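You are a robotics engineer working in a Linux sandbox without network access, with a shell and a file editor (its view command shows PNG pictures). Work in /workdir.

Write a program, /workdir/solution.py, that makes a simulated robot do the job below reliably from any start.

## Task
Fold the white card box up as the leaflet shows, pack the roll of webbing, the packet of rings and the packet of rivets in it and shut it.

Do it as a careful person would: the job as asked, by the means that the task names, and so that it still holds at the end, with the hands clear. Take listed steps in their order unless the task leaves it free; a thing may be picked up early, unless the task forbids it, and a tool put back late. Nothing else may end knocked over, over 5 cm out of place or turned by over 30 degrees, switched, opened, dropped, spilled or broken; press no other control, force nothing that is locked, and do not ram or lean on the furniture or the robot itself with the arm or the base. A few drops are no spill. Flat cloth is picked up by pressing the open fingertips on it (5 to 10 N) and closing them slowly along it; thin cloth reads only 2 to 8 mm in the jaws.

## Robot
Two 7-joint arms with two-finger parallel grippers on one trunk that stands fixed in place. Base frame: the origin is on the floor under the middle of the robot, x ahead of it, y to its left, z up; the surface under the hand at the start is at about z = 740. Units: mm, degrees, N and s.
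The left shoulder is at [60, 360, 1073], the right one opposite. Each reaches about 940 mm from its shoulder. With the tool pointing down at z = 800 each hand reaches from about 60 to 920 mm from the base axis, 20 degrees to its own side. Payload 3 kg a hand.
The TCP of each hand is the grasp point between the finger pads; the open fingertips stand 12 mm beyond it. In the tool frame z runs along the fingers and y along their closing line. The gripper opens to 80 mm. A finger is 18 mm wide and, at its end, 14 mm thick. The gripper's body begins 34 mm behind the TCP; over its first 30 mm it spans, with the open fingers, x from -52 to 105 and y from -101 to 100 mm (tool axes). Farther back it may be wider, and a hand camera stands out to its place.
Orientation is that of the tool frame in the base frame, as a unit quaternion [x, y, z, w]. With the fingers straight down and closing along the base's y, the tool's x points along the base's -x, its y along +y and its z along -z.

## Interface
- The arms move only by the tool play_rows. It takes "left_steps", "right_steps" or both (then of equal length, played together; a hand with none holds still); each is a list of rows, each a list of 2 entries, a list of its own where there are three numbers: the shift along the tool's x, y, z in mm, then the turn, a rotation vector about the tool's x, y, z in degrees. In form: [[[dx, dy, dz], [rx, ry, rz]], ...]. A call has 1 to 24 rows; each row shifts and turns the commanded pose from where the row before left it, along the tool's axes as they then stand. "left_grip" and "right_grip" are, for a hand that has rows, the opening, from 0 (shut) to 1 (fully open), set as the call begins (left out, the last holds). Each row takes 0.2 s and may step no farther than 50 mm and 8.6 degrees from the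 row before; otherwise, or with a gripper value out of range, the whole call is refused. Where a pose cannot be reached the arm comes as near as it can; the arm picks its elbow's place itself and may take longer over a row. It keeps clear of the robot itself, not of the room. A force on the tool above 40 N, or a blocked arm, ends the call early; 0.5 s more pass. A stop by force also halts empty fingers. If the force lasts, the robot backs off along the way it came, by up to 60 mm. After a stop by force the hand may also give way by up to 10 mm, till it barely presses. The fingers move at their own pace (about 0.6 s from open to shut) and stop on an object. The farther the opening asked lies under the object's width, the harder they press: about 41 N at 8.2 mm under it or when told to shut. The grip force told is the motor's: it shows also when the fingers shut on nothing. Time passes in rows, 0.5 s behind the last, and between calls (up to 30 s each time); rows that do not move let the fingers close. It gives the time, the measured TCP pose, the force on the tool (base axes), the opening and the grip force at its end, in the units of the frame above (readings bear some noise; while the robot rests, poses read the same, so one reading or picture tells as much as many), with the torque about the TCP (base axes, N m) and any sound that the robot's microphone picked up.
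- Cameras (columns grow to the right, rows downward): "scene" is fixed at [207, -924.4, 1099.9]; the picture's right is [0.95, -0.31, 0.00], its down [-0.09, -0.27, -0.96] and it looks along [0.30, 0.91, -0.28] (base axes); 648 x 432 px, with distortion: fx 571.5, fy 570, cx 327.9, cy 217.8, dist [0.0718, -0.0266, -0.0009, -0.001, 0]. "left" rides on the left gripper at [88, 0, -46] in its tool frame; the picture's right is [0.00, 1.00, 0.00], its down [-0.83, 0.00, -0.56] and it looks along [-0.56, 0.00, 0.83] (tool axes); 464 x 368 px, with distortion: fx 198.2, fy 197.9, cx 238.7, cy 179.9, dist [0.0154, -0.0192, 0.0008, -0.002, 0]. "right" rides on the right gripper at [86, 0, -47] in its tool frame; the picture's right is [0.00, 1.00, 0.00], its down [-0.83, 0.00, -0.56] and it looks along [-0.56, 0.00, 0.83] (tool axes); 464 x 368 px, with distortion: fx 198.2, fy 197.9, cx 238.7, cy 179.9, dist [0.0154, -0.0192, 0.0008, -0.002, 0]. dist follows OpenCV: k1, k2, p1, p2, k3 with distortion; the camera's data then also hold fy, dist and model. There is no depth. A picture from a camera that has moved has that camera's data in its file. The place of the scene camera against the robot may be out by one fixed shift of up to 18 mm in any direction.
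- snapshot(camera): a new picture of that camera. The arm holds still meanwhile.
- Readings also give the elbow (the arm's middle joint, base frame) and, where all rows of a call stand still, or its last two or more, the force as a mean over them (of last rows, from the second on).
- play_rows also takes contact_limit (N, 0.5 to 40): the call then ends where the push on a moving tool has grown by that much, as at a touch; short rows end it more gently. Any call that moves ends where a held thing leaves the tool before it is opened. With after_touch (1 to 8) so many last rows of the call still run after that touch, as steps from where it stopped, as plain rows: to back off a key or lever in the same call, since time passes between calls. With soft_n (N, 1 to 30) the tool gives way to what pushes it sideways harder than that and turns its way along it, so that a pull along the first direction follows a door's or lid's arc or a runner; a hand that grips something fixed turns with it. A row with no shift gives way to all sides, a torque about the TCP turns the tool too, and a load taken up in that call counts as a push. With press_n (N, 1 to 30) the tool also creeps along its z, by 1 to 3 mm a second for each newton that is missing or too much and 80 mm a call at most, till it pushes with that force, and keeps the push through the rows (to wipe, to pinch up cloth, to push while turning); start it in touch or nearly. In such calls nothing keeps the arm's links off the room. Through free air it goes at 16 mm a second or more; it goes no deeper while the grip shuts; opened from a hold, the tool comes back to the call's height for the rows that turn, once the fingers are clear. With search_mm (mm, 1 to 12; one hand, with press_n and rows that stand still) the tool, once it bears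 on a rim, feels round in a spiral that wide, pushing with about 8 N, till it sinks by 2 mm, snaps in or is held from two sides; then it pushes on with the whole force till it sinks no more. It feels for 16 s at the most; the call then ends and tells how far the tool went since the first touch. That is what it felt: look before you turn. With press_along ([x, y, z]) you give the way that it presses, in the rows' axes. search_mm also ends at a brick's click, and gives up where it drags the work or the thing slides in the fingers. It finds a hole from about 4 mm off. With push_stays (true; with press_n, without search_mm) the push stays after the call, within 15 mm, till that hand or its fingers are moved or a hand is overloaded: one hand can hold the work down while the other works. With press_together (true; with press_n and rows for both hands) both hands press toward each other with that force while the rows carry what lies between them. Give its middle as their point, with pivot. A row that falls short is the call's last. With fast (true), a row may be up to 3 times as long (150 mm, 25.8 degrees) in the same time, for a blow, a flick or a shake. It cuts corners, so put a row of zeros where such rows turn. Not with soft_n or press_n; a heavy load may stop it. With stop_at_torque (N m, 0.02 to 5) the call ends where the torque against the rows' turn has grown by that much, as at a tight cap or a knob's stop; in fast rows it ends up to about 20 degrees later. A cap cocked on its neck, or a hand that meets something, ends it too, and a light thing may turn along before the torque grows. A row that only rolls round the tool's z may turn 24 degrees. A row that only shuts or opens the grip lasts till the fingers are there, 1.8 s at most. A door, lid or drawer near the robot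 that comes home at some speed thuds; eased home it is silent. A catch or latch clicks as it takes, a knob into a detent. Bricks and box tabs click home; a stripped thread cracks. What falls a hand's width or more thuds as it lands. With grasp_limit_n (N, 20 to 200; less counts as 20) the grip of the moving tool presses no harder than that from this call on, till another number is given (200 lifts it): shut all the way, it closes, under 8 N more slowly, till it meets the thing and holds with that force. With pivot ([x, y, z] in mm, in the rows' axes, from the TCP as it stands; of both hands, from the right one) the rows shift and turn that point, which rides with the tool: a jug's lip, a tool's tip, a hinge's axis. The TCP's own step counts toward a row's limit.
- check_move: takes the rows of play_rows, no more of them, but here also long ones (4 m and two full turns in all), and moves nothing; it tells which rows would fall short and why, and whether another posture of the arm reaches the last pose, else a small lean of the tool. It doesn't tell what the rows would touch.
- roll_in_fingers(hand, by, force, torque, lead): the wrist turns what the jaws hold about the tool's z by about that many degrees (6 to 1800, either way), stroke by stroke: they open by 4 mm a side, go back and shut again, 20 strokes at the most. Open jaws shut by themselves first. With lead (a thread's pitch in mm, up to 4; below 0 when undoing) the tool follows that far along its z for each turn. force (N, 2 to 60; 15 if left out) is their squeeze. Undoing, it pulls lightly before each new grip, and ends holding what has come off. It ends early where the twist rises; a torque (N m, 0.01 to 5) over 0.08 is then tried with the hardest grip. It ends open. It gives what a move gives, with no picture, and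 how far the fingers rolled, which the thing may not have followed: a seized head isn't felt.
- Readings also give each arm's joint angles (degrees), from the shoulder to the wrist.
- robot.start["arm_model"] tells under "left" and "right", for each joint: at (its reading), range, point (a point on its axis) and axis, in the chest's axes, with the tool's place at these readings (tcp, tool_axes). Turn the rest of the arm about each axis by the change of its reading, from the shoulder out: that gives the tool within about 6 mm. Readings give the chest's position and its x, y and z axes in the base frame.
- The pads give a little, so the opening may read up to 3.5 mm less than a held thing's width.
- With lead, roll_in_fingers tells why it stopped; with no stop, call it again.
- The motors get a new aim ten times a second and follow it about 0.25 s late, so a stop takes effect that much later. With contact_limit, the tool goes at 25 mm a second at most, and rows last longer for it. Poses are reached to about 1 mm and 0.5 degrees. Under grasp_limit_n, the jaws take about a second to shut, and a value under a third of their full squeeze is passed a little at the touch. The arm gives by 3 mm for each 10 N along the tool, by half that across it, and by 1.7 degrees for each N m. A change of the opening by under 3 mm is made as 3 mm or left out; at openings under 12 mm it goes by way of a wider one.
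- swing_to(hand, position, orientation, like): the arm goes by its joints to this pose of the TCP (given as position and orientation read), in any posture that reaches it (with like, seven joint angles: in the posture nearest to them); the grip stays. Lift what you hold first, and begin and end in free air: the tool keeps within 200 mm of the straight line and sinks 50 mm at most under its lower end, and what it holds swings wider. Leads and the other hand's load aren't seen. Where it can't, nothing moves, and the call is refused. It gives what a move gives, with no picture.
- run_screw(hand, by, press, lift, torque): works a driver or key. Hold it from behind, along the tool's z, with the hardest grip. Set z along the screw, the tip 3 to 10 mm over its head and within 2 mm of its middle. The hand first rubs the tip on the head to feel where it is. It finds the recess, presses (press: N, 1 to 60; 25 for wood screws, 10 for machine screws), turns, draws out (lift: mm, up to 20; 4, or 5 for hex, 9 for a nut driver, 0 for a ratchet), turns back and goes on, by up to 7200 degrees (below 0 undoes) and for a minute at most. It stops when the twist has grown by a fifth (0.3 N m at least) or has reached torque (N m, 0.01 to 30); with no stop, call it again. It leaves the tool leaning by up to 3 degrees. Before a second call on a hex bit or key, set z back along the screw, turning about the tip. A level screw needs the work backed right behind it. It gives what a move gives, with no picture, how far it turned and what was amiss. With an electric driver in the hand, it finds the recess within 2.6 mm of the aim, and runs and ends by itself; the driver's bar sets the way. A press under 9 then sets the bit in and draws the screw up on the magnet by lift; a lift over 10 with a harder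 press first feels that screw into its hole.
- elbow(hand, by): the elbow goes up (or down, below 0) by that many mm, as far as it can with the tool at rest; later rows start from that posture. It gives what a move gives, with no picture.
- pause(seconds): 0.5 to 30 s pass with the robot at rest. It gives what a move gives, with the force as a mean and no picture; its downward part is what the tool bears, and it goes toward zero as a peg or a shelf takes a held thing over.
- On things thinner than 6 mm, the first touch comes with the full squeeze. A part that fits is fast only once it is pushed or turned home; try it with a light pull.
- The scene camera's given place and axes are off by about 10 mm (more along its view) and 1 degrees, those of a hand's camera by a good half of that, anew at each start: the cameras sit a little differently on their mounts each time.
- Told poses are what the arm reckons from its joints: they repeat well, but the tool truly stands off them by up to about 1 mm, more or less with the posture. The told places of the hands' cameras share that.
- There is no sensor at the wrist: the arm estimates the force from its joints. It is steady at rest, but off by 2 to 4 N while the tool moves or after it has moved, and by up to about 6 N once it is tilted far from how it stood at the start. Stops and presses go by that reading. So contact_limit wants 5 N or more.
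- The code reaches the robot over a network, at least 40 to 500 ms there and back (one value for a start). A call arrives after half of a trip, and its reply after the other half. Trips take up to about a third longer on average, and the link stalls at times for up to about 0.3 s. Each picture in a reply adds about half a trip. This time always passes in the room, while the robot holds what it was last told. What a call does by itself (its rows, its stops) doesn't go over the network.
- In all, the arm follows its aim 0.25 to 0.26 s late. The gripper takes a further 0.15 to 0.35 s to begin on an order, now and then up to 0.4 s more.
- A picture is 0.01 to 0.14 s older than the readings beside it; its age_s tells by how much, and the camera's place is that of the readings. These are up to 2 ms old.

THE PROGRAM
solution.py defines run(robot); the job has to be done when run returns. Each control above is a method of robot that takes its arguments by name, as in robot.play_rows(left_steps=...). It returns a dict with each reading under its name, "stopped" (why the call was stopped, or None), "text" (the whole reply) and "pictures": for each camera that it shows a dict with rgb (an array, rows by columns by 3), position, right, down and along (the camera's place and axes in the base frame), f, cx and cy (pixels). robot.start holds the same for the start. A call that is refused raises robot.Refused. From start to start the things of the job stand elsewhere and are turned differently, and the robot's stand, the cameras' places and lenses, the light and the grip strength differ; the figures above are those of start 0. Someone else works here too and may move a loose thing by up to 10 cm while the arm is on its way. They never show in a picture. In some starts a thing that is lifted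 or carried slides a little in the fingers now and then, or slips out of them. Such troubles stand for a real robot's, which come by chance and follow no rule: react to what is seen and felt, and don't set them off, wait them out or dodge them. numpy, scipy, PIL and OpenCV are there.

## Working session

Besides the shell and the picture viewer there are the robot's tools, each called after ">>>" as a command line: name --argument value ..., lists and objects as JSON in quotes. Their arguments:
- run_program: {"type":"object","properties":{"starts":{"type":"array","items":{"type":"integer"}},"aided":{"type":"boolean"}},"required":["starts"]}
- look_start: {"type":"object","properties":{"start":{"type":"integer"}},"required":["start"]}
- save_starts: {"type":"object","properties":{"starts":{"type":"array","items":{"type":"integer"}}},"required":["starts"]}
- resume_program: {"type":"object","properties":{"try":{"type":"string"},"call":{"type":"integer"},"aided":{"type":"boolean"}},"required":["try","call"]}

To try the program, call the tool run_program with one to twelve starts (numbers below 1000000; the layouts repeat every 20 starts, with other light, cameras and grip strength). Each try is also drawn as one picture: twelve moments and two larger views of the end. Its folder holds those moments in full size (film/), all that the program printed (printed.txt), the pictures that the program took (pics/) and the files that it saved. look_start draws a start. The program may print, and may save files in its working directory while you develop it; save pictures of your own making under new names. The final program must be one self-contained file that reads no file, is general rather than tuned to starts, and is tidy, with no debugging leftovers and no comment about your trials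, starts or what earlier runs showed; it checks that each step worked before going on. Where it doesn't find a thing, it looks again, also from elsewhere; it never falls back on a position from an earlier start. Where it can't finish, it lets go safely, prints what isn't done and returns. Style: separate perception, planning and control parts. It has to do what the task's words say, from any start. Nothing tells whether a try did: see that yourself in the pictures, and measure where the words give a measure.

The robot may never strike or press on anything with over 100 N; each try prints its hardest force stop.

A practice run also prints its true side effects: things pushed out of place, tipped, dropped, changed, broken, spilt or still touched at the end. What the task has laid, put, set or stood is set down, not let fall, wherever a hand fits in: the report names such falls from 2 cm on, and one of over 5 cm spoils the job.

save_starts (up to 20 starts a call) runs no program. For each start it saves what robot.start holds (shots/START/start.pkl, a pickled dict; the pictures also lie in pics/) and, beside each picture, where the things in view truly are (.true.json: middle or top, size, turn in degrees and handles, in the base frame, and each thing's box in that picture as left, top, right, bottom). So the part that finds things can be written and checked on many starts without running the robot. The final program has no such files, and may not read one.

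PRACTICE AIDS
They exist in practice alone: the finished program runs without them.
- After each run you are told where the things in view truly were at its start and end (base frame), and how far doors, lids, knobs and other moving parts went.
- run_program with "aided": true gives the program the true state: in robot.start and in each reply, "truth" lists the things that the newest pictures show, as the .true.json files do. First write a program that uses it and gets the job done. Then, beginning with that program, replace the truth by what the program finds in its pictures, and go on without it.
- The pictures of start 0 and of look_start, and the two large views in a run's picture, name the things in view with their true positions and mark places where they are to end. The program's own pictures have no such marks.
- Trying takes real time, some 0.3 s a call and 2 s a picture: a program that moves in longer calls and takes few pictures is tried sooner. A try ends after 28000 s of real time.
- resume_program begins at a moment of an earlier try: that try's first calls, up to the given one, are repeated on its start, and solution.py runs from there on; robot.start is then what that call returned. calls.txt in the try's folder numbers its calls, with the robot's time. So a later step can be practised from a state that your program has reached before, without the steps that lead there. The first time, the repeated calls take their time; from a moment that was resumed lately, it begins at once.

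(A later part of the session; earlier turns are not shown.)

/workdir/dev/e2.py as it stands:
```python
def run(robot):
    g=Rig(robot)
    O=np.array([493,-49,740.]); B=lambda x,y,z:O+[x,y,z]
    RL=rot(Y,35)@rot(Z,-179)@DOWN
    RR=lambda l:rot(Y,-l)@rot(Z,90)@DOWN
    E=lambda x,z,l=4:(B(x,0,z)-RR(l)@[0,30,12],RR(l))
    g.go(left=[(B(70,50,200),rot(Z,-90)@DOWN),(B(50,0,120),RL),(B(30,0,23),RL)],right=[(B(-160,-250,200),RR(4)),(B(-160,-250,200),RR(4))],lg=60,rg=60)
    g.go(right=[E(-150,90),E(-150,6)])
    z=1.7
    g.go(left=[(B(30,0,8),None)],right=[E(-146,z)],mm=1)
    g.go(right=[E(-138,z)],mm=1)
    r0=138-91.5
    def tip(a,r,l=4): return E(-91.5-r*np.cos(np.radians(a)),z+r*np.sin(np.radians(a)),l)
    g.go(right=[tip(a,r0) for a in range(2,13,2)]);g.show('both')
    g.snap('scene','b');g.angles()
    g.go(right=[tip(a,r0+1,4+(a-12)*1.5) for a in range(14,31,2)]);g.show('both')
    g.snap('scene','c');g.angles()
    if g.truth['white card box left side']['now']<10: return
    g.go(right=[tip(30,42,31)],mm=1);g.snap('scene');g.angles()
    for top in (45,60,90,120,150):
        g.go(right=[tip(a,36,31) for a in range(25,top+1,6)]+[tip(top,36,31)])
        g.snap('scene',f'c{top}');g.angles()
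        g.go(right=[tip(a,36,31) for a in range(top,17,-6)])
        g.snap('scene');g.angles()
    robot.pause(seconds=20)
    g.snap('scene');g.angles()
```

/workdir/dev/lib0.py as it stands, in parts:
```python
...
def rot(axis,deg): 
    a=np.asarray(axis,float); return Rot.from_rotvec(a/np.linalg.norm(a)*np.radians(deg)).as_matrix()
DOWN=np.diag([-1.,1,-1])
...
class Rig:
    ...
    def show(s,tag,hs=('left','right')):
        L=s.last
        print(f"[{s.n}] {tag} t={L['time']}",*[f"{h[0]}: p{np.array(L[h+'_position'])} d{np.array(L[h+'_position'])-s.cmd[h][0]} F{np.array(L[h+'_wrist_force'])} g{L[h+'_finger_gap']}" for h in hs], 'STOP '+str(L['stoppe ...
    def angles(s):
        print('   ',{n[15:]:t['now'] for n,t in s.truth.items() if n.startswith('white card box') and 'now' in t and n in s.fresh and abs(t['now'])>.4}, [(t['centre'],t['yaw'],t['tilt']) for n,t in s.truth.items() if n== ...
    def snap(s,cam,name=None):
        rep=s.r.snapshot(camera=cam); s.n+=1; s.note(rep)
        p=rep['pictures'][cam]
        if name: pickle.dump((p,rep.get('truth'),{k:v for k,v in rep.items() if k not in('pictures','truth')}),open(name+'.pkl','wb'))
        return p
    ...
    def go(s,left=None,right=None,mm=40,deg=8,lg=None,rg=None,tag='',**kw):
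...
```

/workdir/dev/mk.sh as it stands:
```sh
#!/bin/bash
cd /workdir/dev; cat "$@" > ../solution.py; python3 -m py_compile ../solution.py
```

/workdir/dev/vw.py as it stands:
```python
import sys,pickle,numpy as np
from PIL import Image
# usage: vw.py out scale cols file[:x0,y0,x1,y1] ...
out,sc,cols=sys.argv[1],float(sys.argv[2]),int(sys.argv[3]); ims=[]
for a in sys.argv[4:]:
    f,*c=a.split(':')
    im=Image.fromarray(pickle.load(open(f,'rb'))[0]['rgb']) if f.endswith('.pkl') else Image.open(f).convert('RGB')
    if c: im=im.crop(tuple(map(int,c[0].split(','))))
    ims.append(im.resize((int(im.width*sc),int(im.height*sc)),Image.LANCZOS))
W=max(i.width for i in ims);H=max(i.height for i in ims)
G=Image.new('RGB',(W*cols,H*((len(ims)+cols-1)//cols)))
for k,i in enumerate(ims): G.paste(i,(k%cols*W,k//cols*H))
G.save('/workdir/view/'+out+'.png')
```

>>> run_program --starts '[0]' --aided true

```text
start 0: the program ran to its end; ended at 24 s after 9 calls; force stops 1, the hardest at 40 N; side effects: set box is still touched; picture: runs/009_start0/film.png
truly, at the start (base frame, mm): white card box middle [493.0, -49.0, 741.0], turned 0.0 degrees; roll of webbing middle [401.0, -391.0, 750.0], turned 9.0 degrees; white card box inside top [493.0, -48.0, 743.0], turned 0.0 degrees; packet of rings middle [683.0, -334.0, 750.0], turned 109.0 degrees; packet of rivets middle [546.0, 404.0, 750.0], turned -165.0 degrees; white card box lid middle [493.0, 170.0, 741.0], turned to 0.0 degrees (shut 90.0, open 0.0); white card box back wall middle [493.0, 63.0, 741.0], turned to -0.0 degrees (shut 90.0, open 0.0); white card box right lid wing middle [600.0, 173.0, 741.0], turned to 0.0 degrees (shut 90.0, open 0.0); white card box right back ear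 middle [610.0, 62.0, 741.0], turned to 0.0 degrees (shut 90.0, open 0.0); white card box left lid wing middle [386.0, 173.0, 741.0], turned to 0.0 degrees (shut 90.0, open 0.0); white card box lid flap middle [494.0, 272.0, 741.0], turned to 0.0 degrees (shut 90.0, open 0.0); white card box left back ear middle [376.0, 63.0, 741.0], turned to 0.0 degrees (shut 90.0, open 0.0); white card box inner wall middle [492.0, -219.0, 741.0], turned to -0.0 degrees (shut 90.0, open 0.0); white card box right side middle [610.0, -50.0, 741.0], turned to 0.0 degrees (shut 90.0, open 0.0); white card box wall top middle [492.0, -191.0, 741.0], turned to -0.0 degrees (shut 90.0, open 0.0); white card box front wall middle [493.0, -162.0, 741.0], turned to -0.0 degrees (shut 90.0, open 0.0)
truly, at the end (base frame, mm): white card box middle [497.0, -51.0, 741.0], turned 0.0 degrees; roll of webbing middle [401.0, -391.0, 750.0], turned 9.0 degrees; white card box inside top [497.0, -49.0, 743.0], turned 0.0 degrees; packet of rings middle [683.0, -334.0, 750.0], turned 109.0 degrees; packet of rivets middle [546.0, 404.0, 750.0], turned -165.0 degrees; white card box left side middle [380.0, -51.0, 742.0], turned to 0.2 degrees (shut 90.0, open 0.0); white card box right side middle [615.0, -51.0, 742.0], turned to 0.1 degrees (shut 90.0, open 0.0); white card box back wall middle [497.0, 62.0, 741.0], turned to -0.0 degrees (shut 90.0, open 0.0); white card box front wall middle [498.0, -163.0, 742.0], turned to 0.0 degrees (shut 90.0, open 0.0); white card box left back ear middle [380.0, 61.0, 742.0], turned to 0.0 degrees (shut 90.0, open 0.0); white card box left front ear middle [381.0, -163.0, 742.0], turned to 0.0 degrees (shut 90.0, open 0.0); white card box right back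 ear middle [614.0, 61.0, 742.0], turned to 0.0 degrees (shut 90.0, open 0.0); white card box wall top middle [498.0, -192.0, 742.0], turned to -0.0 degrees (shut 90.0, open 0.0); white card box right front ear middle [615.0, -163.0, 742.0], turned to 0.0 degrees (shut 90.0, open 0.0); white card box inner wall middle [498.0, -220.0, 742.0], turned to -0.0 degrees (shut 90.0, open 0.0); white card box lid middle [497.0, 169.0, 741.0], turned to 0.0 degrees (shut 90.0, open 0.0)
truly, parts that move: white card box lid turns from 90 (shut) to 0 (open) degrees: 0 at the start, 0 to 0 on the way, 0 at the end; white card box back wall turns from 90 (shut) to 0 (open) degrees: -0 at the start, -0 to -0 on the way, -0 at the end; white card box right lid wing turns from 90 (shut) to 0 (open) degrees: 0 at the start, 0 to 0 on the way, 0 at the end; white card box right back ear turns from 90 (shut) to 0 (open) degrees: 0 at the start, 0 to 0 on the way, 0 at the end; white card box left lid wing turns from 90 (shut) to 0 (open) degrees: 0 at the start, 0 to 0 on the way, 0 at the end; white card box lid flap turns from 90 (shut) to 0 (open) degrees: 0 at the start, 0 to 0 on the way, 0 at the end; white card box left back ear turns from 90 (shut) to 0 (open) degrees: 0 at the start, 0 to 0 on the way, 0 at the end; white card box inner wall turns from 90 (shut) to 0 (open) degrees: -0 at the start, -0 to -0 on the way, -0 at the end
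[1]  t=5.9 l: p[541.8 -48.9 860.6] d[-1.2  0.1  0.6] F[ 0.1 -1.5  0.3] g60.0 r: p[ 333.  -299.1  940.1] d[ 0.  -0.1  0.1] F[-3.4  0.2  0.2] g60.0  
[2]  t=7.5 l: p[522.6 -49.9 763. ] d[-0.4 -0.9  0. ] F[ 0.  -0.6  0. ] g60.0 r: p[ 333.1 -299.1  940.1] d[ 0.1 -0.1  0.1] F[-3.5 -0.4  0. ] g60.0  
[3]  t=11.1 r: p[371.6 -49.2 759.8] d[-0.5 -0.2 -0.3] F[-2.1  0.4 -1.8] g60.0  
[4]  t=15.0 l: p[522.5 -49.5 757.5] d[-0.5 -0.5  9.5] F[-8.2  5.7 26.4] g59.6 r: p[375.1 -48.8 755.8] d[-1.   0.2  0. ] F[-1.6  0.2  0.6] g60.0  
[5]  t=17.5 r: p[381.9 -49.4 755.5] d[-2.2 -0.4 -0.3] F[-1.4  0.6 -1.8] g60.0 STOP row 8 (left hand): the force on the tool passed its limit at 40 N (the readings 
[6]  t=19.6 r: p[384.4 -49.  765.2] d[-0.7  0.  -0.2] F[-2.3 -1.2 -1.2] g60.0  
[6] both t=19.6 l: p[524.4 -50.  758. ] d[ 1.4 -1.  10. ] F[-0.4 -1.4  1.2] g60.0 r: p[384.4 -49.  765.2] d[-0.7  0.  -0.2] F[-2.3 -1.2 -1.2] g60.0  
    {} [([497.0, -50.0, 741.0], 0.0, 0)]
[8]  t=22.9 r: p[379.8 -49.  791.5] d[-0.1  0.   0.3] F[-0.6  1.1  0.1] g60.0  
[8] both t=22.9 l: p[524.5 -50.  758. ] d[ 1.5 -1.  10. ] F[-0.2 -1.   1.1] g60.0 r: p[379.8 -49.  791.5] d[-0.1  0.   0.3] F[-0.6  1.1  0.1] g60.0  
    {} [([497.0, -51.0, 741.0], 0.0, 0)]
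```

```bash
cd /workdir/dev; sed -i 's/g.go(left=\[(B(30,0,8),None)\]/g.go(left=[(B(30,0,17),None),(B(27.5,1,11.5),None)]/; s/E(-138,z)\],mm=1)/E(-138.5,z)],mm=1);g.show("both")/' e2.py; ./mk.sh lib0.py e2.py
```

```text
(no output)
```

>>> run_program --starts '[0]' --aided true

```text
start 0: the program ran to its end; ended at 23 s after 9 calls; force stops 0; side effects: set box is still touched; picture: runs/010_start0/film.png
truly, at the start (base frame, mm): white card box middle [493.0, -49.0, 741.0], turned 0.0 degrees; roll of webbing middle [401.0, -391.0, 750.0], turned 9.0 degrees; white card box inside top [493.0, -48.0, 743.0], turned 0.0 degrees; packet of rings middle [683.0, -334.0, 750.0], turned 109.0 degrees; packet of rivets middle [546.0, 404.0, 750.0], turned -165.0 degrees; white card box lid middle [493.0, 170.0, 741.0], turned to 0.0 degrees (shut 90.0, open 0.0); white card box back wall middle [493.0, 63.0, 741.0], turned to -0.0 degrees (shut 90.0, open 0.0); white card box right lid wing middle [600.0, 173.0, 741.0], turned to 0.0 degrees (shut 90.0, open 0.0); white card box right back ear middle [610.0, 62.0, 741.0], turned to 0.0 degrees (shut 90.0, open 0.0); white card box left lid wing middle [386.0, 173.0, 741.0], turned to 0.0 degrees (shut 90.0, open 0.0); white card box lid flap middle [494.0, 272.0, 741.0], turned to 0.0 degrees (shut 90.0, open 0.0); white card box left back ear middle [376.0, 63.0, 741.0], turned to 0.0 degrees (shut 90.0, open 0.0); white card box inner wall middle [492.0, -219.0, 741.0], turned to -0.0 degrees (shut 90.0, open 0.0); white card box right side middle [610.0, -50.0, 741.0], turned to 0.0 degrees (shut 90.0, open 0.0); white card box wall top middle [492.0, -191.0, 741.0], turned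 to -0.0 degrees (shut 90.0, open 0.0); white card box front wall middle [493.0, -162.0, 741.0], turned to -0.0 degrees (shut 90.0, open 0.0)
truly, at the end (base frame, mm): white card box middle [494.0, -50.0, 741.0], turned 0.0 degrees; roll of webbing middle [401.0, -391.0, 750.0], turned 9.0 degrees; white card box inside top [494.0, -48.0, 743.0], turned 0.0 degrees; packet of rings middle [683.0, -334.0, 750.0], turned 109.0 degrees; packet of rivets middle [546.0, 404.0, 750.0], turned -165.0 degrees; white card box left side middle [377.0, -50.0, 741.0], turned to 0.0 degrees (shut 90.0, open 0.0); white card box right side middle [612.0, -50.0, 741.0], turned to 0.0 degrees (shut 90.0, open 0.0); white card box front wall middle [494.0, -162.0, 741.0], turned to 0.0 degrees (shut 90.0, open 0.0); white card box back wall middle [495.0, 62.0, 741.0], turned to 0.0 degrees (shut 90.0, open 0.0); white card box left back ear middle [378.0, 62.0, 742.0], turned to 0.0 degrees (shut 90.0, open 0.0); white card box left front ear middle [377.0, -162.0, 742.0], turned to 0.0 degrees (shut 90.0, open 0.0); white card box right back ear middle [612.0, 62.0, 742.0], turned to 0.0 degrees (shut 90.0, open 0.0); white card box right front ear middle [611.0, -163.0, 742.0], turned to 0.0 degrees (shut 90.0, open 0.0); white card box wall top middle [494.0, -191.0, 742.0], turned to -0.0 degrees (shut 90.0, open 0.0); white card box inner wall middle [494.0, -219.0, 742.0], turned to -0.0 degrees (shut 90.0, open 0.0); white card box lid middle [495.0, 169.0, 742.0], turned to -0.0 degrees (shut 90.0, open 0.0)
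truly, parts that move: white card box lid turns from 90 (shut) to 0 (open) degrees: 0 at the start, 0 to 0 on the way, -0 at the end; white card box back wall turns from 90 (shut) to 0 (open) degrees: -0 at the start, -0 to -0 on the way, 0 at the end; white card box right lid wing turns from 90 (shut) to 0 (open) degrees: 0 at the start, 0 to 0 on the way, 0 at the end; white card box right back ear turns from 90 (shut) to 0 (open) degrees: 0 at the start, 0 to 0 on the way, 0 at the end; white card box left lid wing turns from 90 (shut) to 0 (open) degrees: 0 at the start, 0 to 0 on the way, 0 at the end; white card box lid flap turns from 90 (shut) to 0 (open) degrees: 0 at the start, 0 to 0 on the way, 0 at the end; white card box left back ear turns from 90 (shut) to 0 (open) degrees: 0 at the start, 0 to 0 on the way, 0 at the end; white card box inner wall turns from 90 (shut) to 0 (open) degrees: -0 at the start, -0 to -0 on the way, -0 at the end
[1]  t=5.9 l: p[541.8 -48.9 860.6] d[-1.2  0.1  0.6] F[ 0.1 -1.5  0.3] g60.0 r: p[ 333.  -299.1  940.1] d[ 0.  -0.1  0.1] F[-3.4  0.2  0.2] g60.0  
[2]  t=7.5 l: p[522.6 -49.9 763. ] d[-0.4 -0.9  0. ] F[ 0.  -0.6  0. ] g60.0 r: p[ 333.1 -299.1  940.1] d[ 0.1 -0.1  0.1] F[-3.5 -0.4  0. ] g60.0  
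[3]  t=11.1 r: p[371.6 -49.2 759.8] d[-0.5 -0.2 -0.3] F[-2.1  0.4 -1.8] g60.0  
[4]  t=14.6 l: p[522.3 -49.3 757.7] d[ 1.8 -1.3  6.2] F[ 0.3  1.5 14.3] g59.8 r: p[375.4 -48.8 755.7] d[-0.7  0.2 -0.1] F[-1.7  0.6  1.2] g60.0  
[5]  t=17.1 r: p[380.6 -49.2 755.3] d[-3.  -0.2 -0.5] F[-9.4  0.2  1. ] g60.8  
[5] both t=17.1 l: p[522.5 -49.4 757.7] d[ 2.  -1.4  6.2] F[ 1.2  0.9 13.6] g59.8 r: p[380.6 -49.2 755.3] d[-3.  -0.2 -0.5] F[-9.4  0.2  1. ] g60.8  
[6]  t=19.2 r: p[382.3 -49.4 763.4] d[-2.8 -0.4 -2. ] F[-8.2  0.2 -2.8] g60.6  
[6] both t=19.2 l: p[523.3 -49.7 757.7] d[ 2.8 -1.7  6.2] F[ 3.6 -0.7 12.7] g59.8 r: p[382.3 -49.4 763.4] d[-2.8 -0.4 -2. ] F[-8.2  0.2 -2.8] g60.6  
    {'left side': 9.0} [([494.0, -50.0, 741.0], 0.0, 0)]
[8]  t=22.4 r: p[379.5 -49.2 790.4] d[-0.4 -0.2 -0.8] F[-1.9  1.6 -0.5] g60.0  
[8] both t=22.4 l: p[523.3 -49.7 757.7] d[ 2.8 -1.7  6.2] F[ 3.6 -0.8 12.6] g59.8 r: p[379.5 -49.2 790.4] d[-0.4 -0.2 -0.8] F[-1.9  1.6 -0.5] g60.0  
    {} [([494.0, -50.0, 741.0], 0.0, 0)]
```

```bash
cd /workdir/dev; cat > e2.py <<'E'
def run(robot):
    g=Rig(robot)
    O=np.array([493,-49,740.]); B=lambda x,y,z:O+[x,y,z]
    RR=lambda l:rot(Y,-l)@rot(Z,90)@DOWN
    E=lambda x,z,l=4:(B(x,0,z)-RR(l)@[0,30,12],RR(l))
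    z=1.7; r0=138.5-91.5
    g.cmd['right']=E(-91.5-r0*np.cos(np.radians(12)),z+r0*np.sin(np.radians(12)))
    def tip(a,r,l=4): return E(-91.5-r*np.cos(np.radians(a)),z+r*np.sin(np.radians(a)),l)
    for a0 in (12,22,32,42):
        g.go(right=[tip(a0+a,r0) for a in range(2,11,2)]);g.show('both',['left'])
        g.snap('scene',f'b{a0}');g.angles()
        if g.truth['white card box left side']['now']<10: return
    g.go(right=[tip(52,60)],mm=2);g.snap('scene');g.angles()
    robot.pause(seconds=20)
    g.snap('scene');g.angles()
E
./mk.sh lib0.py e2.py
```

```text
(no output)
```

>>> resume_program --try "010_start0" --call 6 --aided true

```text
start 0: the program ran to its end; ended at 22 s after 2 calls; force stops 0; side effects: set box is still touched; picture: runs/011_start0/film.png
truly, at the start (base frame, mm): white card box middle [493.0, -49.0, 741.0], turned 0.0 degrees; roll of webbing middle [401.0, -391.0, 750.0], turned 9.0 degrees; white card box inside top [493.0, -48.0, 743.0], turned 0.0 degrees; packet of rings middle [683.0, -334.0, 750.0], turned 109.0 degrees; packet of rivets middle [546.0, 404.0, 750.0], turned -165.0 degrees; white card box lid middle [493.0, 170.0, 741.0], turned to 0.0 degrees (shut 90.0, open 0.0); white card box back wall middle [493.0, 63.0, 741.0], turned to -0.0 degrees (shut 90.0, open 0.0); white card box right lid wing middle [600.0, 173.0, 741.0], turned to 0.0 degrees (shut 90.0, open 0.0); white card box right back ear middle [610.0, 62.0, 741.0], turned to 0.0 degrees (shut 90.0, open 0.0); white card box left lid wing middle [386.0, 173.0, 741.0], turned to 0.0 degrees (shut 90.0, open 0.0); white card box lid flap middle [494.0, 272.0, 741.0], turned to 0.0 degrees (shut 90.0, open 0.0); white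 card box left back ear middle [376.0, 63.0, 741.0], turned to 0.0 degrees (shut 90.0, open 0.0); white card box inner wall middle [492.0, -219.0, 741.0], turned to -0.0 degrees (shut 90.0, open 0.0); white card box right side middle [610.0, -50.0, 741.0], turned to 0.0 degrees (shut 90.0, open 0.0); white card box wall top middle [492.0, -191.0, 741.0], turned to -0.0 degrees (shut 90.0, open 0.0); white card box front wall middle [493.0, -162.0, 741.0], turned to -0.0 degrees (shut 90.0, open 0.0)
truly, at the end (base frame, mm): white card box middle [494.0, -50.0, 741.0], turned 0.0 degrees; roll of webbing middle [401.0, -391.0, 750.0], turned 9.0 degrees; white card box inside top [494.0, -48.0, 743.0], turned 0.0 degrees; packet of rings middle [683.0, -334.0, 750.0], turned 109.0 degrees; packet of rivets middle [546.0, 404.0, 750.0], turned -165.0 degrees; white card box left side middle [377.0, -50.0, 741.0], turned to 0.0 degrees (shut 90.0, open 0.0); white card box right side middle [612.0, -50.0, 741.0], turned to 0.0 degrees (shut 90.0, open 0.0); white card box left back ear middle [378.0, 62.0, 742.0], turned to 0.0 degrees (shut 90.0, open 0.0); white card box left front ear middle [377.0, -162.0, 742.0], turned to 0.0 degrees (shut 90.0, open 0.0); white card box front wall middle [494.0, -162.0, 741.0], turned to 0.0 degrees (shut 90.0, open 0.0); white card box back wall middle [495.0, 62.0, 741.0], turned to 0.0 degrees (shut 90.0, open 0.0); white card box right back ear middle [612.0, 62.0, 742.0], turned to 0.0 degrees (shut 90.0, open 0.0); white card box right front ear middle [611.0, -163.0, 742.0], turned to 0.0 degrees (shut 90.0, open 0.0); white card box wall top middle [494.0, -191.0, 742.0], turned to -0.0 degrees (shut 90.0, open 0.0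); white card box inner wall middle [494.0, -219.0, 742.0], turned to -0.0 degrees (shut 90.0, open 0.0); white card box lid middle [495.0, 169.0, 742.0], turned to -0.0 degrees (shut 90.0, open 0.0)
truly, parts that move: white card box lid turns from 90 (shut) to 0 (open) degrees: 0 at the start, 0 to 0 on the way, -0 at the end; white card box back wall turns from 90 (shut) to 0 (open) degrees: -0 at the start, -0 to -0 on the way, 0 at the end; white card box right lid wing turns from 90 (shut) to 0 (open) degrees: 0 at the start, 0 to 0 on the way, 0 at the end; white card box right back ear turns from 90 (shut) to 0 (open) degrees: 0 at the start, 0 to 0 on the way, 0 at the end; white card box left lid wing turns from 90 (shut) to 0 (open) degrees: 0 at the start, 0 to 0 on the way, 0 at the end; white card box lid flap turns from 90 (shut) to 0 (open) degrees: 0 at the start, 0 to 0 on the way, 0 at the end; white card box left back ear turns from 90 (shut) to 0 (open) degrees: 0 at the start, 0 to 0 on the way, 0 at the end; white card box inner wall turns from 90 (shut) to 0 (open) degrees: -0 at the start, -0 to -0 on the way, -0 at the end
[1]  t=21.1 r: p[387.  -49.4 773. ] d[-0.  -0.4 -0.4] F[-2.4  0.9 -1. ] g60.0  
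[1] both t=21.1 l: p[523.3 -49.5 757.7] d[0.1 0.  0. ] F[ 3.7 -0.6 12.8] g59.8  
    {} [([494.0, -50.0, 741.0], 0.0, 0)]
```

```bash
cd /workdir/dev; cat > e2.py <<'E'
def run(robot):
    g=Rig(robot)
    O=np.array([493,-49,740.]); B=lambda x,y,z:O+[x,y,z]
    RL=rot(Y,35)@rot(Z,-179)@DOWN
    RR=lambda l:rot(Y,-l)@rot(Z,90)@DOWN
    E=lambda x,z,l=4:(B(x,0,z)-RR(l)@[0,30,12],RR(l))
    z=1.7; r0=135-91.5
    g.cmd['right']=E(-138.5,z); g.cmd['left']=(B(27.5,1,11.5),RL)
    g.go(left=[(B(24.5,2,10.5),None)],right=[E(-135,z+.5)],mm=.5)
    def tip(a,r,l=4): return E(-91.5-r*np.cos(np.radians(a)),z+.5+r*np.sin(np.radians(a)),l)
    for a0 in (0,6,12,18,24,30,36,42,48,54):
        g.go(right=[tip(a0+a,r0) for a in range(2,7,2)]);g.show('both',['left'])
        g.snap('scene',f'b{a0}');g.angles()
        if g.truth['white card box left side']['now']<2: return
    g.go(right=[tip(60,60)],mm=2);g.snap('scene');g.angles()
    robot.pause(seconds=20)
    g.snap('scene');g.angles()
E
./mk.sh lib0.py e2.py
```

```text
(no output)
```

>>> resume_program --try "010_start0" --call 5 --aided true

```text
start 0: the program ran to its end; ended at 66 s after 25 calls; force stops 0; side effects: set box is still touched; picture: runs/012_start0/film.png
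truly, at the start (base frame, mm): white card box middle [493.0, -49.0, 741.0], turned 0.0 degrees; roll of webbing middle [401.0, -391.0, 750.0], turned 9.0 degrees; white card box inside top [493.0, -48.0, 743.0], turned 0.0 degrees; packet of rings middle [683.0, -334.0, 750.0], turned 109.0 degrees; packet of rivets middle [546.0, 404.0, 750.0], turned -165.0 degrees; white card box lid middle [493.0, 170.0, 741.0], turned to 0.0 degrees (shut 90.0, open 0.0); white card box back wall middle [493.0, 63.0, 741.0], turned to -0.0 degrees (shut 90.0, open 0.0); white card box right lid wing middle [600.0, 173.0, 741.0], turned to 0.0 degrees (shut 90.0, open 0.0); white card box right back ear middle [610.0, 62.0, 741.0], turned to 0.0 degrees (shut 90.0, open 0.0); white card box left lid wing middle [386.0, 173.0, 741.0], turned to 0.0 degrees (shut 90.0, open 0.0); white card box lid flap middle [494.0, 272.0, 741.0], turned to 0.0 degrees (shut 90.0, open 0.0); white card box left back ear middle [376.0, 63.0, 741.0], turned to 0.0 degrees (shut 90.0, open 0.0); white card box inner wall middle [492.0, -219.0, 741.0], turned to -0.0 degrees (shut 90.0, open 0.0); white card box right side middle [610.0, -50.0, 741.0], turned to 0.0 degrees (shut 90.0, open 0.0); white card box wall top middle [492.0, -191.0, 741.0], turned to -0.0 degrees (shut 90.0, open 0.0); white card box front wall middle [493.0, -162.0, 741.0], turned to -0.0 degrees (shut 90.0, open 0.0)
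truly, at the end (base frame, mm): white card box middle [493.0, -49.0, 741.0], turned 0.0 degrees; roll of webbing middle [401.0, -391.0, 750.0], turned 9.0 degrees; white card box inside top [493.0, -47.0, 743.0], turned 0.0 degrees; packet of rings middle [683.0, -334.0, 750.0], turned 109.0 degrees; packet of rivets middle [546.0, 404.0, 750.0], turned -165.0 degrees; white card box left side middle [377.0, -48.0, 748.0], turned to 13.7 degrees (shut 90.0, open 0.0); white card box right side middle [610.0, -50.0, 742.0], turned to 0.0 degrees (shut 90.0, open 0.0); white card box back wall middle [494.0, 63.0, 741.0], turned to 0.0 degrees (shut 90.0, open 0.0); white card box front wall middle [493.0, -161.0, 741.0], turned to 0.0 degrees (shut 90.0, open 0.0); white card box left front ear middle [376.0, -161.0, 748.0], turned to 0.0 degrees (shut 90.0, open 0.0); white card box left back ear middle [377.0, 63.0, 748.0], turned to 0.0 degrees (shut 90.0, open 0.0); white card box right back ear middle [611.0, 62.0, 742.0], turned to 0.0 degrees (shut 90.0, open 0.0); white card box right front ear middle [610.0, -162.0, 742.0], turned to 0.0 degrees (shut 90.0, open 0.0); white card box wall top middle [492.0, -190.0, 742.0], turned to -0.0 degrees (shut 90.0, open 0.0); white card box inner wall middle [492.0, -219.0, 742.0], turned to -0.0 degrees (shut 90.0, open 0.0); white card box lid middle [494.0, 170.0, 742.0], turned to -0.0 degrees (shut 90.0, open 0.0)
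truly, parts that move: white card box lid turns from 90 (shut) to 0 (open) degrees: 0 at the start, 0 to 0 on the way, -0 at the end; white card box back wall turns from 90 (shut) to 0 (open) degrees: -0 at the start, -0 to -0 on the way, 0 at the end; white card box right lid wing turns from 90 (shut) to 0 (open) degrees: 0 at the start, 0 to 0 on the way, 0 at the end; white card box right back ear turns from 90 (shut) to 0 (open) degrees: 0 at the start, 0 to 0 on the way, 0 at the end; white card box left lid wing turns from 90 (shut) to 0 (open) degrees: 0 at the start, 0 to 0 on the way, 0 at the end; white card box lid flap turns from 90 (shut) to 0 (open) degrees: 0 at the start, 0 to 0 on the way, 0 at the end; white card box left back ear turns from 90 (shut) to 0 (open) degrees: 0 at the start, 0 to 0 on the way, 0 at the end; white card box inner wall turns from 90 (shut) to 0 (open) degrees: -0 at the start, -0 to -0 on the way, -0 at the end
5. ] d[-6.   0.  -1.3] F[-15.5  -0.9   3.1] g61.6  
[2]  t=21.1 r: p[381.9 -48.9 758.6] d[-5.4  0.1 -2.2] F[-14.3   2.1  -1.8] g61.4  
[2] both t=21.1 l: p[522.5 -48.8 757.7] d[ 5.  -1.8  7.2] F[ 8.8 -2.9 12.1] g60.0  
    {'left side': 3.6} [([494.0, -49.0, 741.0], 0.0, 0)]
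[4]  t=23.3 r: p[382.5 -48.9 762.4] d[-5.5  0.1 -2.9] F[-13.9   2.5  -1.6] g61.6  
[4] both t=23.3 l: p[522.8 -48.8 757.7] d[ 5.3 -1.8  7.2] F[ 9.4 -2.7 12. ] g60.0  
    {'left side': 8.2} [([494.0, -49.0, 741.0], 0.0, 0)]
[6]  t=25.4 r: p[383.9 -48.9 767.6] d[-5.3  0.1 -2.1] F[-12.7   0.6  -2. ] g61.2  
[6] both t=25.4 l: p[522.9 -48.7 757.7] d[ 5.4 -1.7  7.2] F[ 9.6 -2.5 12.1] g60.0  
    {'left side': 13.9} [([494.0, -49.0, 741.0], 0.0, 0)]
[8]  t=27.4 r: p[385.2 -48.8 771.6] d[-5.7  0.2 -2.4] F[-13.4  -0.3  -0.7] g61.6  
[8] both t=27.4 l: p[522.9 -48.7 757.7] d[ 5.4 -1.7  7.2] F[ 9.5 -2.4 12.3] g60.0  
    {'left side': 18.8} [([495.0, -49.0, 741.0], 0.0, 0)]
[10]  t=29.6 r: p[387.  -48.8 775.4] d[-5.9  0.2 -2.6] F[-15.5   1.6   0.6] g61.6  
[10] both t=29.6 l: p[522.9 -48.7 757.7] d[ 5.4 -1.7  7.2] F[ 9.4 -2.2 11.9] g60.0  
    {'left side': 23.4} [([495.0, -49.0, 741.0], 0.0, 0)]
[12]  t=31.6 r: p[389.1 -48.8 779.7] d[-6.3  0.2 -2.1] F[-15.5   0.9   1.3] g61.6  
[12] both t=31.6 l: p[523.  -48.6 757.7] d[ 5.5 -1.6  7.2] F[ 9.7 -2.3 12. ] g60.0  
    {'left side': 28.5} [([495.0, -49.0, 741.0], 0.0, 0)]
[14]  t=33.6 r: p[392.6 -48.9 785.1] d[-5.7  0.1 -0.3] F[-15.3   3.1   4.1] g61.6  
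[14] both t=33.6 l: p[522.9 -48.6 757.7] d[ 5.4 -1.6  7.2] F[ 9.5 -2.2 12. ] g60.0  
    {'left side': 35.5} [([495.0, -49.0, 741.0], 0.0, 0)]
[16]  t=36.0 r: p[400.6 -50.  787.5] d[-0.9 -1.  -1.1] F[-2.5  0.8  0.2] g60.0  
[16] both t=36.0 l: p[521.8 -48.8 757.7] d[ 4.3 -1.8  7.2] F[ 6.4 -1.  13.7] g60.0  
    {'left side': 13.7} [([494.0, -49.0, 741.0], 0.0, 0)]
[18]  t=38.0 r: p[403.9 -49.3 790.8] d[-1.1 -0.3 -0.7] F[-2.2  2.1 -1.1] g60.0  
[18] both t=38.0 l: p[521.7 -48.8 757.7] d[ 4.2 -1.8  7.2] F[ 6.1 -1.2 14.1] g60.0  
    {'left side': 13.7} [([494.0, -49.0, 741.0], 0.0, 0)]
[20]  t=40.1 r: p[408.  -49.2 792.7] d[-0.8 -0.2 -1.2] F[-2.5  0.7 -1. ] g60.0  
[20] both t=40.1 l: p[521.6 -48.8 757.7] d[ 4.1 -1.8  7.2] F[ 6.2 -1.  13.6] g60.0  
    {'left side': 13.7} [([494.0, -49.0, 741.0], 0.0, 0)]
[22]  t=43.5 r: p[399.4 -48.6 806.7] d[-1.2  0.4 -1.5] F[-0.8 -0.3 -0.3] g60.0  
    {'left side': 13.7} [([493.0, -49.0, 741.0], 0.0, 0)]
    {'left side': 13.7} [([493.0, -49.0, 741.0], 0.0, 0)]
```

```bash
cd /workdir/dev; cat > e2.py <<'E'
def run(robot):
    g=Rig(robot)
    O=np.array([493,-49,740.]); B=lambda x,y,z:O+[x,y,z]
    RR=lambda l:rot(Y,-l)@rot(Z,90)@DOWN
    E=lambda x,z,l=4:(B(x,0,z)-RR(l)@[0,30,12],RR(l))
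    g.cmd['right']=(g.cmd['right'][0]+[1,0,1],g.cmd['right'][1])
    def tip(a,r,l=25): return E(-91.5-r*np.cos(np.radians(a))-1.5*np.sin(np.radians(a)),1.5-1.5*np.cos(np.radians(a))+r*np.sin(np.radians(a)),l)
    g.go(right=[E(-150,45,25),E(-150,7,25)],mm=10)
    g.go(right=[E(-138,7,25)]+[tip(a,44) for a in range(12,31,3)],mm=3);g.snap('scene');g.angles()
    lo=12
    for top in (45,60,90,105,120,135,150):
        g.go(right=[tip(a,42) for a in range(max(30,lo),top,5)]+[tip(top,42)])
        g.snap('scene',f'c{top}');g.angles()
        lo=max(12,top-55)
        g.go(right=[tip(a,42) for a in range(top,lo,-5)])
        g.snap('scene');g.angles()
    robot.pause(seconds=20)
    g.snap('scene');g.angles()
E
./mk.sh lib0.py e2.py
```

```text
(no output)
```

>>> resume_program --try "012_start0" --call 24 --aided true

```text
start 0: the program ran to its end; ended at 119 s after 33 calls; force stops 0; side effects: set box is still touched; set box left side is still touched; picture: runs/013_start0/film.png
truly, at the start (base frame, mm): white card box middle [493.0, -49.0, 741.0], turned 0.0 degrees; roll of webbing middle [401.0, -391.0, 750.0], turned 9.0 degrees; white card box inside top [493.0, -48.0, 743.0], turned 0.0 degrees; packet of rings middle [683.0, -334.0, 750.0], turned 109.0 degrees; packet of rivets middle [546.0, 404.0, 750.0], turned -165.0 degrees; white card box lid middle [493.0, 170.0, 741.0], turned to 0.0 degrees (shut 90.0, open 0.0); white card box back wall middle [493.0, 63.0, 741.0], turned to -0.0 degrees (shut 90.0, open 0.0); white card box right lid wing middle [600.0, 173.0, 741.0], turned to 0.0 degrees (shut 90.0, open 0.0); white card box right back ear middle [610.0, 62.0, 741.0], turned to 0.0 degrees (shut 90.0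, open 0.0); white card box left lid wing middle [386.0, 173.0, 741.0], turned to 0.0 degrees (shut 90.0, open 0.0); white card box lid flap middle [494.0, 272.0, 741.0], turned to 0.0 degrees (shut 90.0, open 0.0); white card box left back ear middle [376.0, 63.0, 741.0], turned to 0.0 degrees (shut 90.0, open 0.0); white card box inner wall middle [492.0, -219.0, 741.0], turned to -0.0 degrees (shut 90.0, open 0.0); white card box right side middle [610.0, -50.0, 741.0], turned to 0.0 degrees (shut 90.0, open 0.0); white card box wall top middle [492.0, -191.0, 741.0], turned to -0.0 degrees (shut 90.0, open 0.0); white card box front wall middle [493.0, -162.0, 741.0], turned to -0.0 degrees (shut 90.0, open 0.0)
truly, at the end (base frame, mm): white card box middle [493.0, -49.0, 741.0], turned 0.0 degrees; roll of webbing middle [401.0, -391.0, 750.0], turned 9.0 degrees; white card box inside top [493.0, -47.0, 743.0], turned 0.0 degrees; packet of rings middle [683.0, -334.0, 750.0], turned 109.0 degrees; packet of rivets middle [546.0, 404.0, 750.0], turned -165.0 degrees; white card box left side middle [406.0, -49.0, 767.0], turned to 99.2 degrees (shut 90.0, open 0.0); white card box right side middle [610.0, -50.0, 742.0], turned to 0.1 degrees (shut 90.0, open 0.0); white card box back wall middle [494.0, 63.0, 741.0], turned to 0.0 degrees (shut 90.0, open 0.0); white card box front wall middle [492.0, -161.0, 741.0], turned to 0.0 degrees (shut 90.0, open 0.0); white card box left front ear middle [401.0, -161.0, 767.0], turned to -8.5 degrees (shut 90.0, open 0.0); white card box left back ear middle [402.0, 63.0, 767.0], turned to -8.5 degrees (shut 90.0, open 0.0); white card box right back ear middle [611.0, 62.0, 742.0], turned to 0.1 degrees (shut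 90.0, open 0.0); white card box right front ear middle [609.0, -162.0, 742.0], turned to -0.0 degrees (shut 90.0, open 0.0); white card box wall top middle [492.0, -190.0, 742.0], turned to -0.0 degrees (shut 90.0, open 0.0); white card box inner wall middle [492.0, -219.0, 742.0], turned to -0.0 degrees (shut 90.0, open 0.0); white card box lid middle [494.0, 170.0, 742.0], turned to -0.0 degrees (shut 90.0, open 0.0)
truly, parts that move: white card box lid turns from 90 (shut) to 0 (open) degrees: 0 at the start, -0.1 to 0 on the way, -0 at the end; white card box back wall turns from 90 (shut) to 0 (open) degrees: -0 at the start, -0 to 0.1 on the way, 0 at the end; white card box right lid wing turns from 90 (shut) to 0 (open) degrees: 0 at the start, 0 to 0 on the way, 0 at the end; white card box right back ear turns from 90 (shut) to 0 (open) degrees: 0 at the start, 0 to 0.1 on the way, 0.1 at the end; white card box left lid wing turns from 90 (shut) to 0 (open) degrees: 0 at the start, 0 to 0 on the way, 0 at the end; white card box lid flap turns from 90 (shut) to 0 (open) degrees: 0 at the start, 0 to 0 on the way, 0 at the end; white card box left back ear turns from 90 (shut) to 0 (open) degrees: 0 at the start, -21 to 0 on the way, -8.5 at the end; white card box inner wall turns from 90 (shut) to 0 (open) degrees: -0 at the start, -0 to -0 on the way, -0 at the end
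[1]  t=41.3 r: p[363.6 -49.1 769.2] d[-1.5 -0.1 -1.4] F[-1.2  0.6  1.8] g60.0  
[2]  t=44.6 r: p[382.6 -49.1 783.8] d[-2.2 -0.1 -2. ] F[-8.3  0.9 -1.7] g60.6  
    {'left side': 30.3} [([493.0, -49.0, 741.0], 0.0, 0)]
[4]  t=47.0 r: p[389.6 -49.1 792.2] d[-3.3 -0.1 -1.5] F[-10.3   0.7   0.6] g60.8  
    {'left side': 43.1} [([493.0, -49.0, 741.0], 0.0, 0)]
[6]  t=49.9 r: p[381.7 -48.9 772.9] d[-1.   0.1 -1.6] F[-4.5  0.6 -0.6] g60.2  
    {'left side': 23.0} [([493.0, -49.0, 741.0], 0.0, 0)]
[8]  t=52.8 r: p[400.2 -49.4 798.8] d[-1.1 -0.4 -1.9] F[-4.6  0.5 -2.2] g60.4  
    {'left side': 58.0} [([493.0, -49.0, 741.0], 0.0, 0)]
[10]  t=56.2 r: p[381.9 -49.1 773.4] d[-0.8 -0.1 -1.1] F[-2.4  3.   0.9] g60.0  
    {'left side': 28.1} [([493.0, -49.0, 741.0], 0.0, 0)]
[12]  t=60.4 r: p[419.9 -49.  805.9] d[-2.2  0.  -1.2] F[-7.4  1.9  1.9] g60.4  
    {'left side': 86.1} [([493.0, -49.0, 741.0], 0.0, 0)]
[14]  t=64.0 r: p[389.7 -49.3 789.4] d[-0.8 -0.3 -1.5] F[-1.8  1.3 -1.2] g60.0  
    {'left side': 44.0} [([493.0, -49.0, 741.0], 0.0, 0)]
[16]  t=68.7 r: p[431.6 -49.1 805. ] d[-1.4 -0.1 -1. ] F[-6.8 -0.4  1.9] g60.4  
    {'left side': 102.9} [([493.0, -49.0, 741.0], 0.0, 0)]
[18]  t=72.4 r: p[397.3 -49.3 796.8] d[-1.  -0.3 -1.8] F[-2.   1.8  0.3] g60.0  
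    {'left side': 54.8} [([493.0, -49.0, 741.0], 0.0, 0)]
[20]  t=76.9 r: p[441.5 -49.2 801.6] d[-1.8 -0.2 -0.6] F[-6.7  2.   0.9] g60.4  
    {'left side': 118.3} [([493.0, -49.0, 741.0], 0.0, 0)]
[22]  t=80.6 r: p[407.3 -48.7 802.9] d[-0.5  0.3 -1.1] F[-3.5  0.9  0.2] g60.0  
    {'left side': 68.7} [([493.0, -49.0, 741.0], 0.0, 0)]
[24]  t=85.1 r: p[450.7 -49.2 794.9] d[-1.6 -0.2 -0.9] F[-6.  -0.7  3.2] g60.2  
    {'left side': 134.2} [([493.0, -49.0, 741.0], 0.0, 0)]
[26]  t=88.7 r: p[418.4 -49.3 805.6] d[-0.1 -0.3 -1.2] F[-1.4  2.2 -0.5] g60.0  
    {'left side': 84.5} [([493.0, -49.0, 741.0], 0.0, 0)]
[28]  t=93.3 r: p[455.5 -49.3 789.7] d[-3.7 -0.3  2.3] F[-12.2  -1.4  11.6] g60.4  
    {'left side': 144.5, 'left front ear': -21.0, 'left back ear': -21.0} [([493.0, -49.0, 741.0], 0.0, 0)]
[30]  t=97.0 r: p[428.2 -49.2 805.1] d[-1.2 -0.2 -1.6] F[-2.4  0.8  0.1] g60.0  
    {'left side': 99.0, 'left front ear': -8.5, 'left back ear': -8.5} [([493.0, -49.0, 741.0], 0.0, 0)]
    {'left side': 99.2, 'left front ear': -8.5, 'left back ear': -8.5} [([493.0, -49.0, 741.0], 0.0, 0)]
```

```bash
cd /workdir/dev; sed -n '22,26p;39,42p' ../runs/013_start0/calls.txt; cat > e2.py <<'E'
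def run(robot):
    g=Rig(robot)
    O=np.array([493,-49,740.]); B=lambda x,y,z:O+[x,y,z]
    RR=lambda l:rot(Y,-l)@rot(Z,90)@DOWN
    E=lambda x,z,l=4:(B(x,0,z)-RR(l)@[0,30,12],RR(l))
    def tip(a,r,l=25): return E(-91.5-r*np.cos(np.radians(a))-1.5*np.sin(np.radians(a)),1.5-1.5*np.cos(np.radians(a))+r*np.sin(np.radians(a)),l)
    g.cmd['right']=tip(105,42)
    g.go=lambda f=g.go,**k:f(**k)
    g.show=lambda *a:None
    def rel(top):
        g.go(right=[tip(a,42) for a in range(top,25,-8)]); g.snap('scene');print('  released',end='');g.angles()
    def bend(top,wait=0):
        g.go(right=[tip(a,42) for a in range(32,top,8)]+[tip(top,42)])
        if wait: robot.pause(seconds=wait)
        g.snap('scene');print('bent',wait,end='');g.angles();rel(top)
    rel(105)
    bend(105);bend(105);bend(105,25)
    robot.pause(seconds=30);g.snap('scene');g.angles()
    bend(120);bend(130);bend(136);bend(140);bend(145)
E
./mk.sh lib0.py e2.py
```

```text
22 36.3 s snapshot
23 38.0 s play_rows
24 38.4 s snapshot
25 41.3 s play_rows
26 44.6 s play_rows
39 64.4 s snapshot
40 68.7 s play_rows
41 69.1 s snapshot
42 72.4 s play_rows
```

>>> resume_program --try "013_start0" --call 45 --aided true

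```text
start 0: the program ran to its end; ended at 204 s after 37 calls; force stops 0; side effects: set box is still touched; picture: runs/014_start0/film.png
truly, at the start (base frame, mm): white card box middle [493.0, -49.0, 741.0], turned 0.0 degrees; roll of webbing middle [401.0, -391.0, 750.0], turned 9.0 degrees; white card box inside top [493.0, -48.0, 743.0], turned 0.0 degrees; packet of rings middle [683.0, -334.0, 750.0], turned 109.0 degrees; packet of rivets middle [546.0, 404.0, 750.0], turned -165.0 degrees; white card box lid middle [493.0, 170.0, 741.0], turned to 0.0 degrees (shut 90.0, open 0.0); white card box back wall middle [493.0, 63.0, 741.0], turned to -0.0 degrees (shut 90.0, open 0.0); white card box right lid wing middle [600.0, 173.0, 741.0], turned to 0.0 degrees (shut 90.0, open 0.0); white card box right back ear middle [610.0, 62.0, 741.0], turned to 0.0 degrees (shut 90.0, open 0.0); white card box left lid wing middle [386.0, 173.0, 741.0], turned to 0.0 degrees (shut 90.0, open 0.0); white card box lid flap middle [494.0, 272.0, 741.0], turned to 0.0 degrees (shut 90.0, open 0.0); white card box left back ear middle [376.0, 63.0, 741.0], turned to 0.0 degrees (shut 90.0, open 0.0); white card box inner wall middle [492.0, -219.0, 741.0], turned to -0.0 degrees (shut 90.0, open 0.0); white card box right side middle [610.0, -50.0, 741.0], turned to 0.0 degrees (shut 90.0, open 0.0); white card box wall top middle [492.0, -191.0, 741.0], turned to -0.0 degrees (shut 90.0, open 0.0); white card box front wall middle [493.0, -162.0, 741.0], turned to -0.0 degrees (shut 90.0, open 0.0)
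truly, at the end (base frame, mm): white card box middle [496.0, -48.0, 741.0], turned -1.0 degrees; roll of webbing middle [401.0, -391.0, 750.0], turned 9.0 degrees; white card box inside top [496.0, -47.0, 743.0], turned -1.0 degrees; packet of rings middle [683.0, -334.0, 750.0], turned 109.0 degrees; packet of rivets middle [546.0, 404.0, 750.0], turned -165.0 degrees; white card box left side middle [403.0, -47.0, 767.0], turned to 86.6 degrees (shut 90.0, open 0.0); white card box right side middle [613.0, -49.0, 742.0], turned to 0.1 degrees (shut 90.0, open 0.0); white card box left front ear middle [395.0, -159.0, 767.0], turned to -13.2 degrees (shut 90.0, open 0.0); white card box left back ear middle [397.0, 64.0, 767.0], turned to -13.2 degrees (shut 90.0, open 0.0); white card box front wall middle [495.0, -161.0, 742.0], turned to 0.3 degrees (shut 90.0, open 0.0); white card box back wall middle [497.0, 64.0, 742.0], turned to 0.1 degrees (shut 90.0, open 0.0); white card box wall top middle [495.0, -189.0, 742.0], turned to -0.0 degrees (shut 90.0, open 0.0); white card box right back ear middle [614.0, 62.0, 742.0], turned to 0.1 degrees (shut 90.0, open 0.0); white card box right front ear middle [612.0, -162.0, 742.0], turned to 0.0 degrees (shut 90.0, open 0.0); white card box inner wall middle [494.0, -218.0, 742.0], turned to -0.0 degrees (shut 90.0, open 0.0); white card box lid middle [498.0, 171.0, 742.0], turned to -0.1 degrees (shut 90.0, open 0.0)
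truly, parts that move: white card box lid turns from 90 (shut) to 0 (open) degrees: 0 at the start, -0.1 to 0 on the way, -0.1 at the end; white card box back wall turns from 90 (shut) to 0 (open) degrees: -0 at the start, -0 to 0.1 on the way, 0.1 at the end; white card box right lid wing turns from 90 (shut) to 0 (open) degrees: 0 at the start, 0 to 0 on the way, 0 at the end; white card box right back ear turns from 90 (shut) to 0 (open) degrees: 0 at the start, 0 to 0.1 on the way, 0.1 at the end; white card box left lid wing turns from 90 (shut) to 0 (open) degrees: 0 at the start, 0 to 0 on the way, 0 at the end; white card box lid flap turns from 90 (shut) to 0 (open) degrees: 0 at the start, 0 to 0 on the way, 0 at the end; white card box left back ear turns from 90 (shut) to 0 (open) degrees: 0 at the start, -31.5 to 0 on the way, -13.2 at the end; white card box inner wall turns from 90 (shut) to 0 (open) degrees: -0 at the start, -0 to -0 on the way, -0 at the end
  released    {'left side': 62.5} [([493.0, -49.0, 741.0], 0.0, 0)]
bent 0    {'left side': 118.6} [([493.0, -49.0, 741.0], 0.0, 0)]
  released    {'left side': 66.2} [([493.0, -49.0, 741.0], 0.0, 0)]
bent 0    {'left side': 119.1} [([493.0, -49.0, 741.0], 0.0, 0)]
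  released    {'left side': 68.3} [([493.0, -49.0, 741.0], 0.0, 0)]
bent 25    {'left side': 119.0} [([493.0, -49.0, 741.0], 0.0, 0)]
  released    {'left side': 70.3} [([493.0, -49.0, 741.0], 0.0, 0)]
    {'left side': 70.2} [([493.0, -49.0, 741.0], 0.0, 0)]
bent 0    {'left side': 133.5} [([493.0, -49.0, 741.0], 0.0, 0)]
  released    {'left side': 74.9} [([493.0, -49.0, 741.0], 0.0, 0)]
bent 0    {'left side': 140.0, 'left front ear': -10.6, 'left back ear': -10.6} [([493.0, -49.0, 741.0], 0.0, 0)]
  released    {'left side': 79.5, 'left front ear': -0.7, 'left back ear': -0.7} [([493.0, -49.0, 741.0], 0.0, 0)]
bent 0    {'left side': 142.7, 'left front ear': -16.9, 'left back ear': -16.9} [([494.0, -49.0, 741.0], 0.0, 0)]
  released    {'left side': 82.2, 'left front ear': -5.2, 'left back ear': -5.2} [([494.0, -49.0, 741.0], 0.0, 0)]
bent 0    {'left side': 145.7, 'left front ear': -24.6, 'left back ear': -24.6} [([495.0, -49.0, 741.0], -1.0, 0)]
  released    {'left side': 84.6, 'left front ear': -9.7, 'left back ear': -9.7} [([495.0, -49.0, 741.0], 0.0, 0)]
bent 0    {'left side': 148.0, 'left front ear': -31.6, 'left back ear': -31.5} [([496.0, -48.0, 741.0], -1.0, 0)]
  released    {'left side': 86.6, 'left front ear': -13.2, 'left back ear': -13.2} [([496.0, -48.0, 741.0], -1.0, 0)]
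```

```bash
cd /workdir/runs/014_start0; ls film; python3 ../../dev/vw.py a 1.0 2 film/03* film/11*; pip list 2>/dev/null | head -30
```

```text
00_38s.png
01_56s.png
02_69s.png
03_81s.png
04_88s.png
05_125s.png
06_128s.png
07_164s.png
08_172s.png
09_185s.png
10_194s.png
11_204s.png
```

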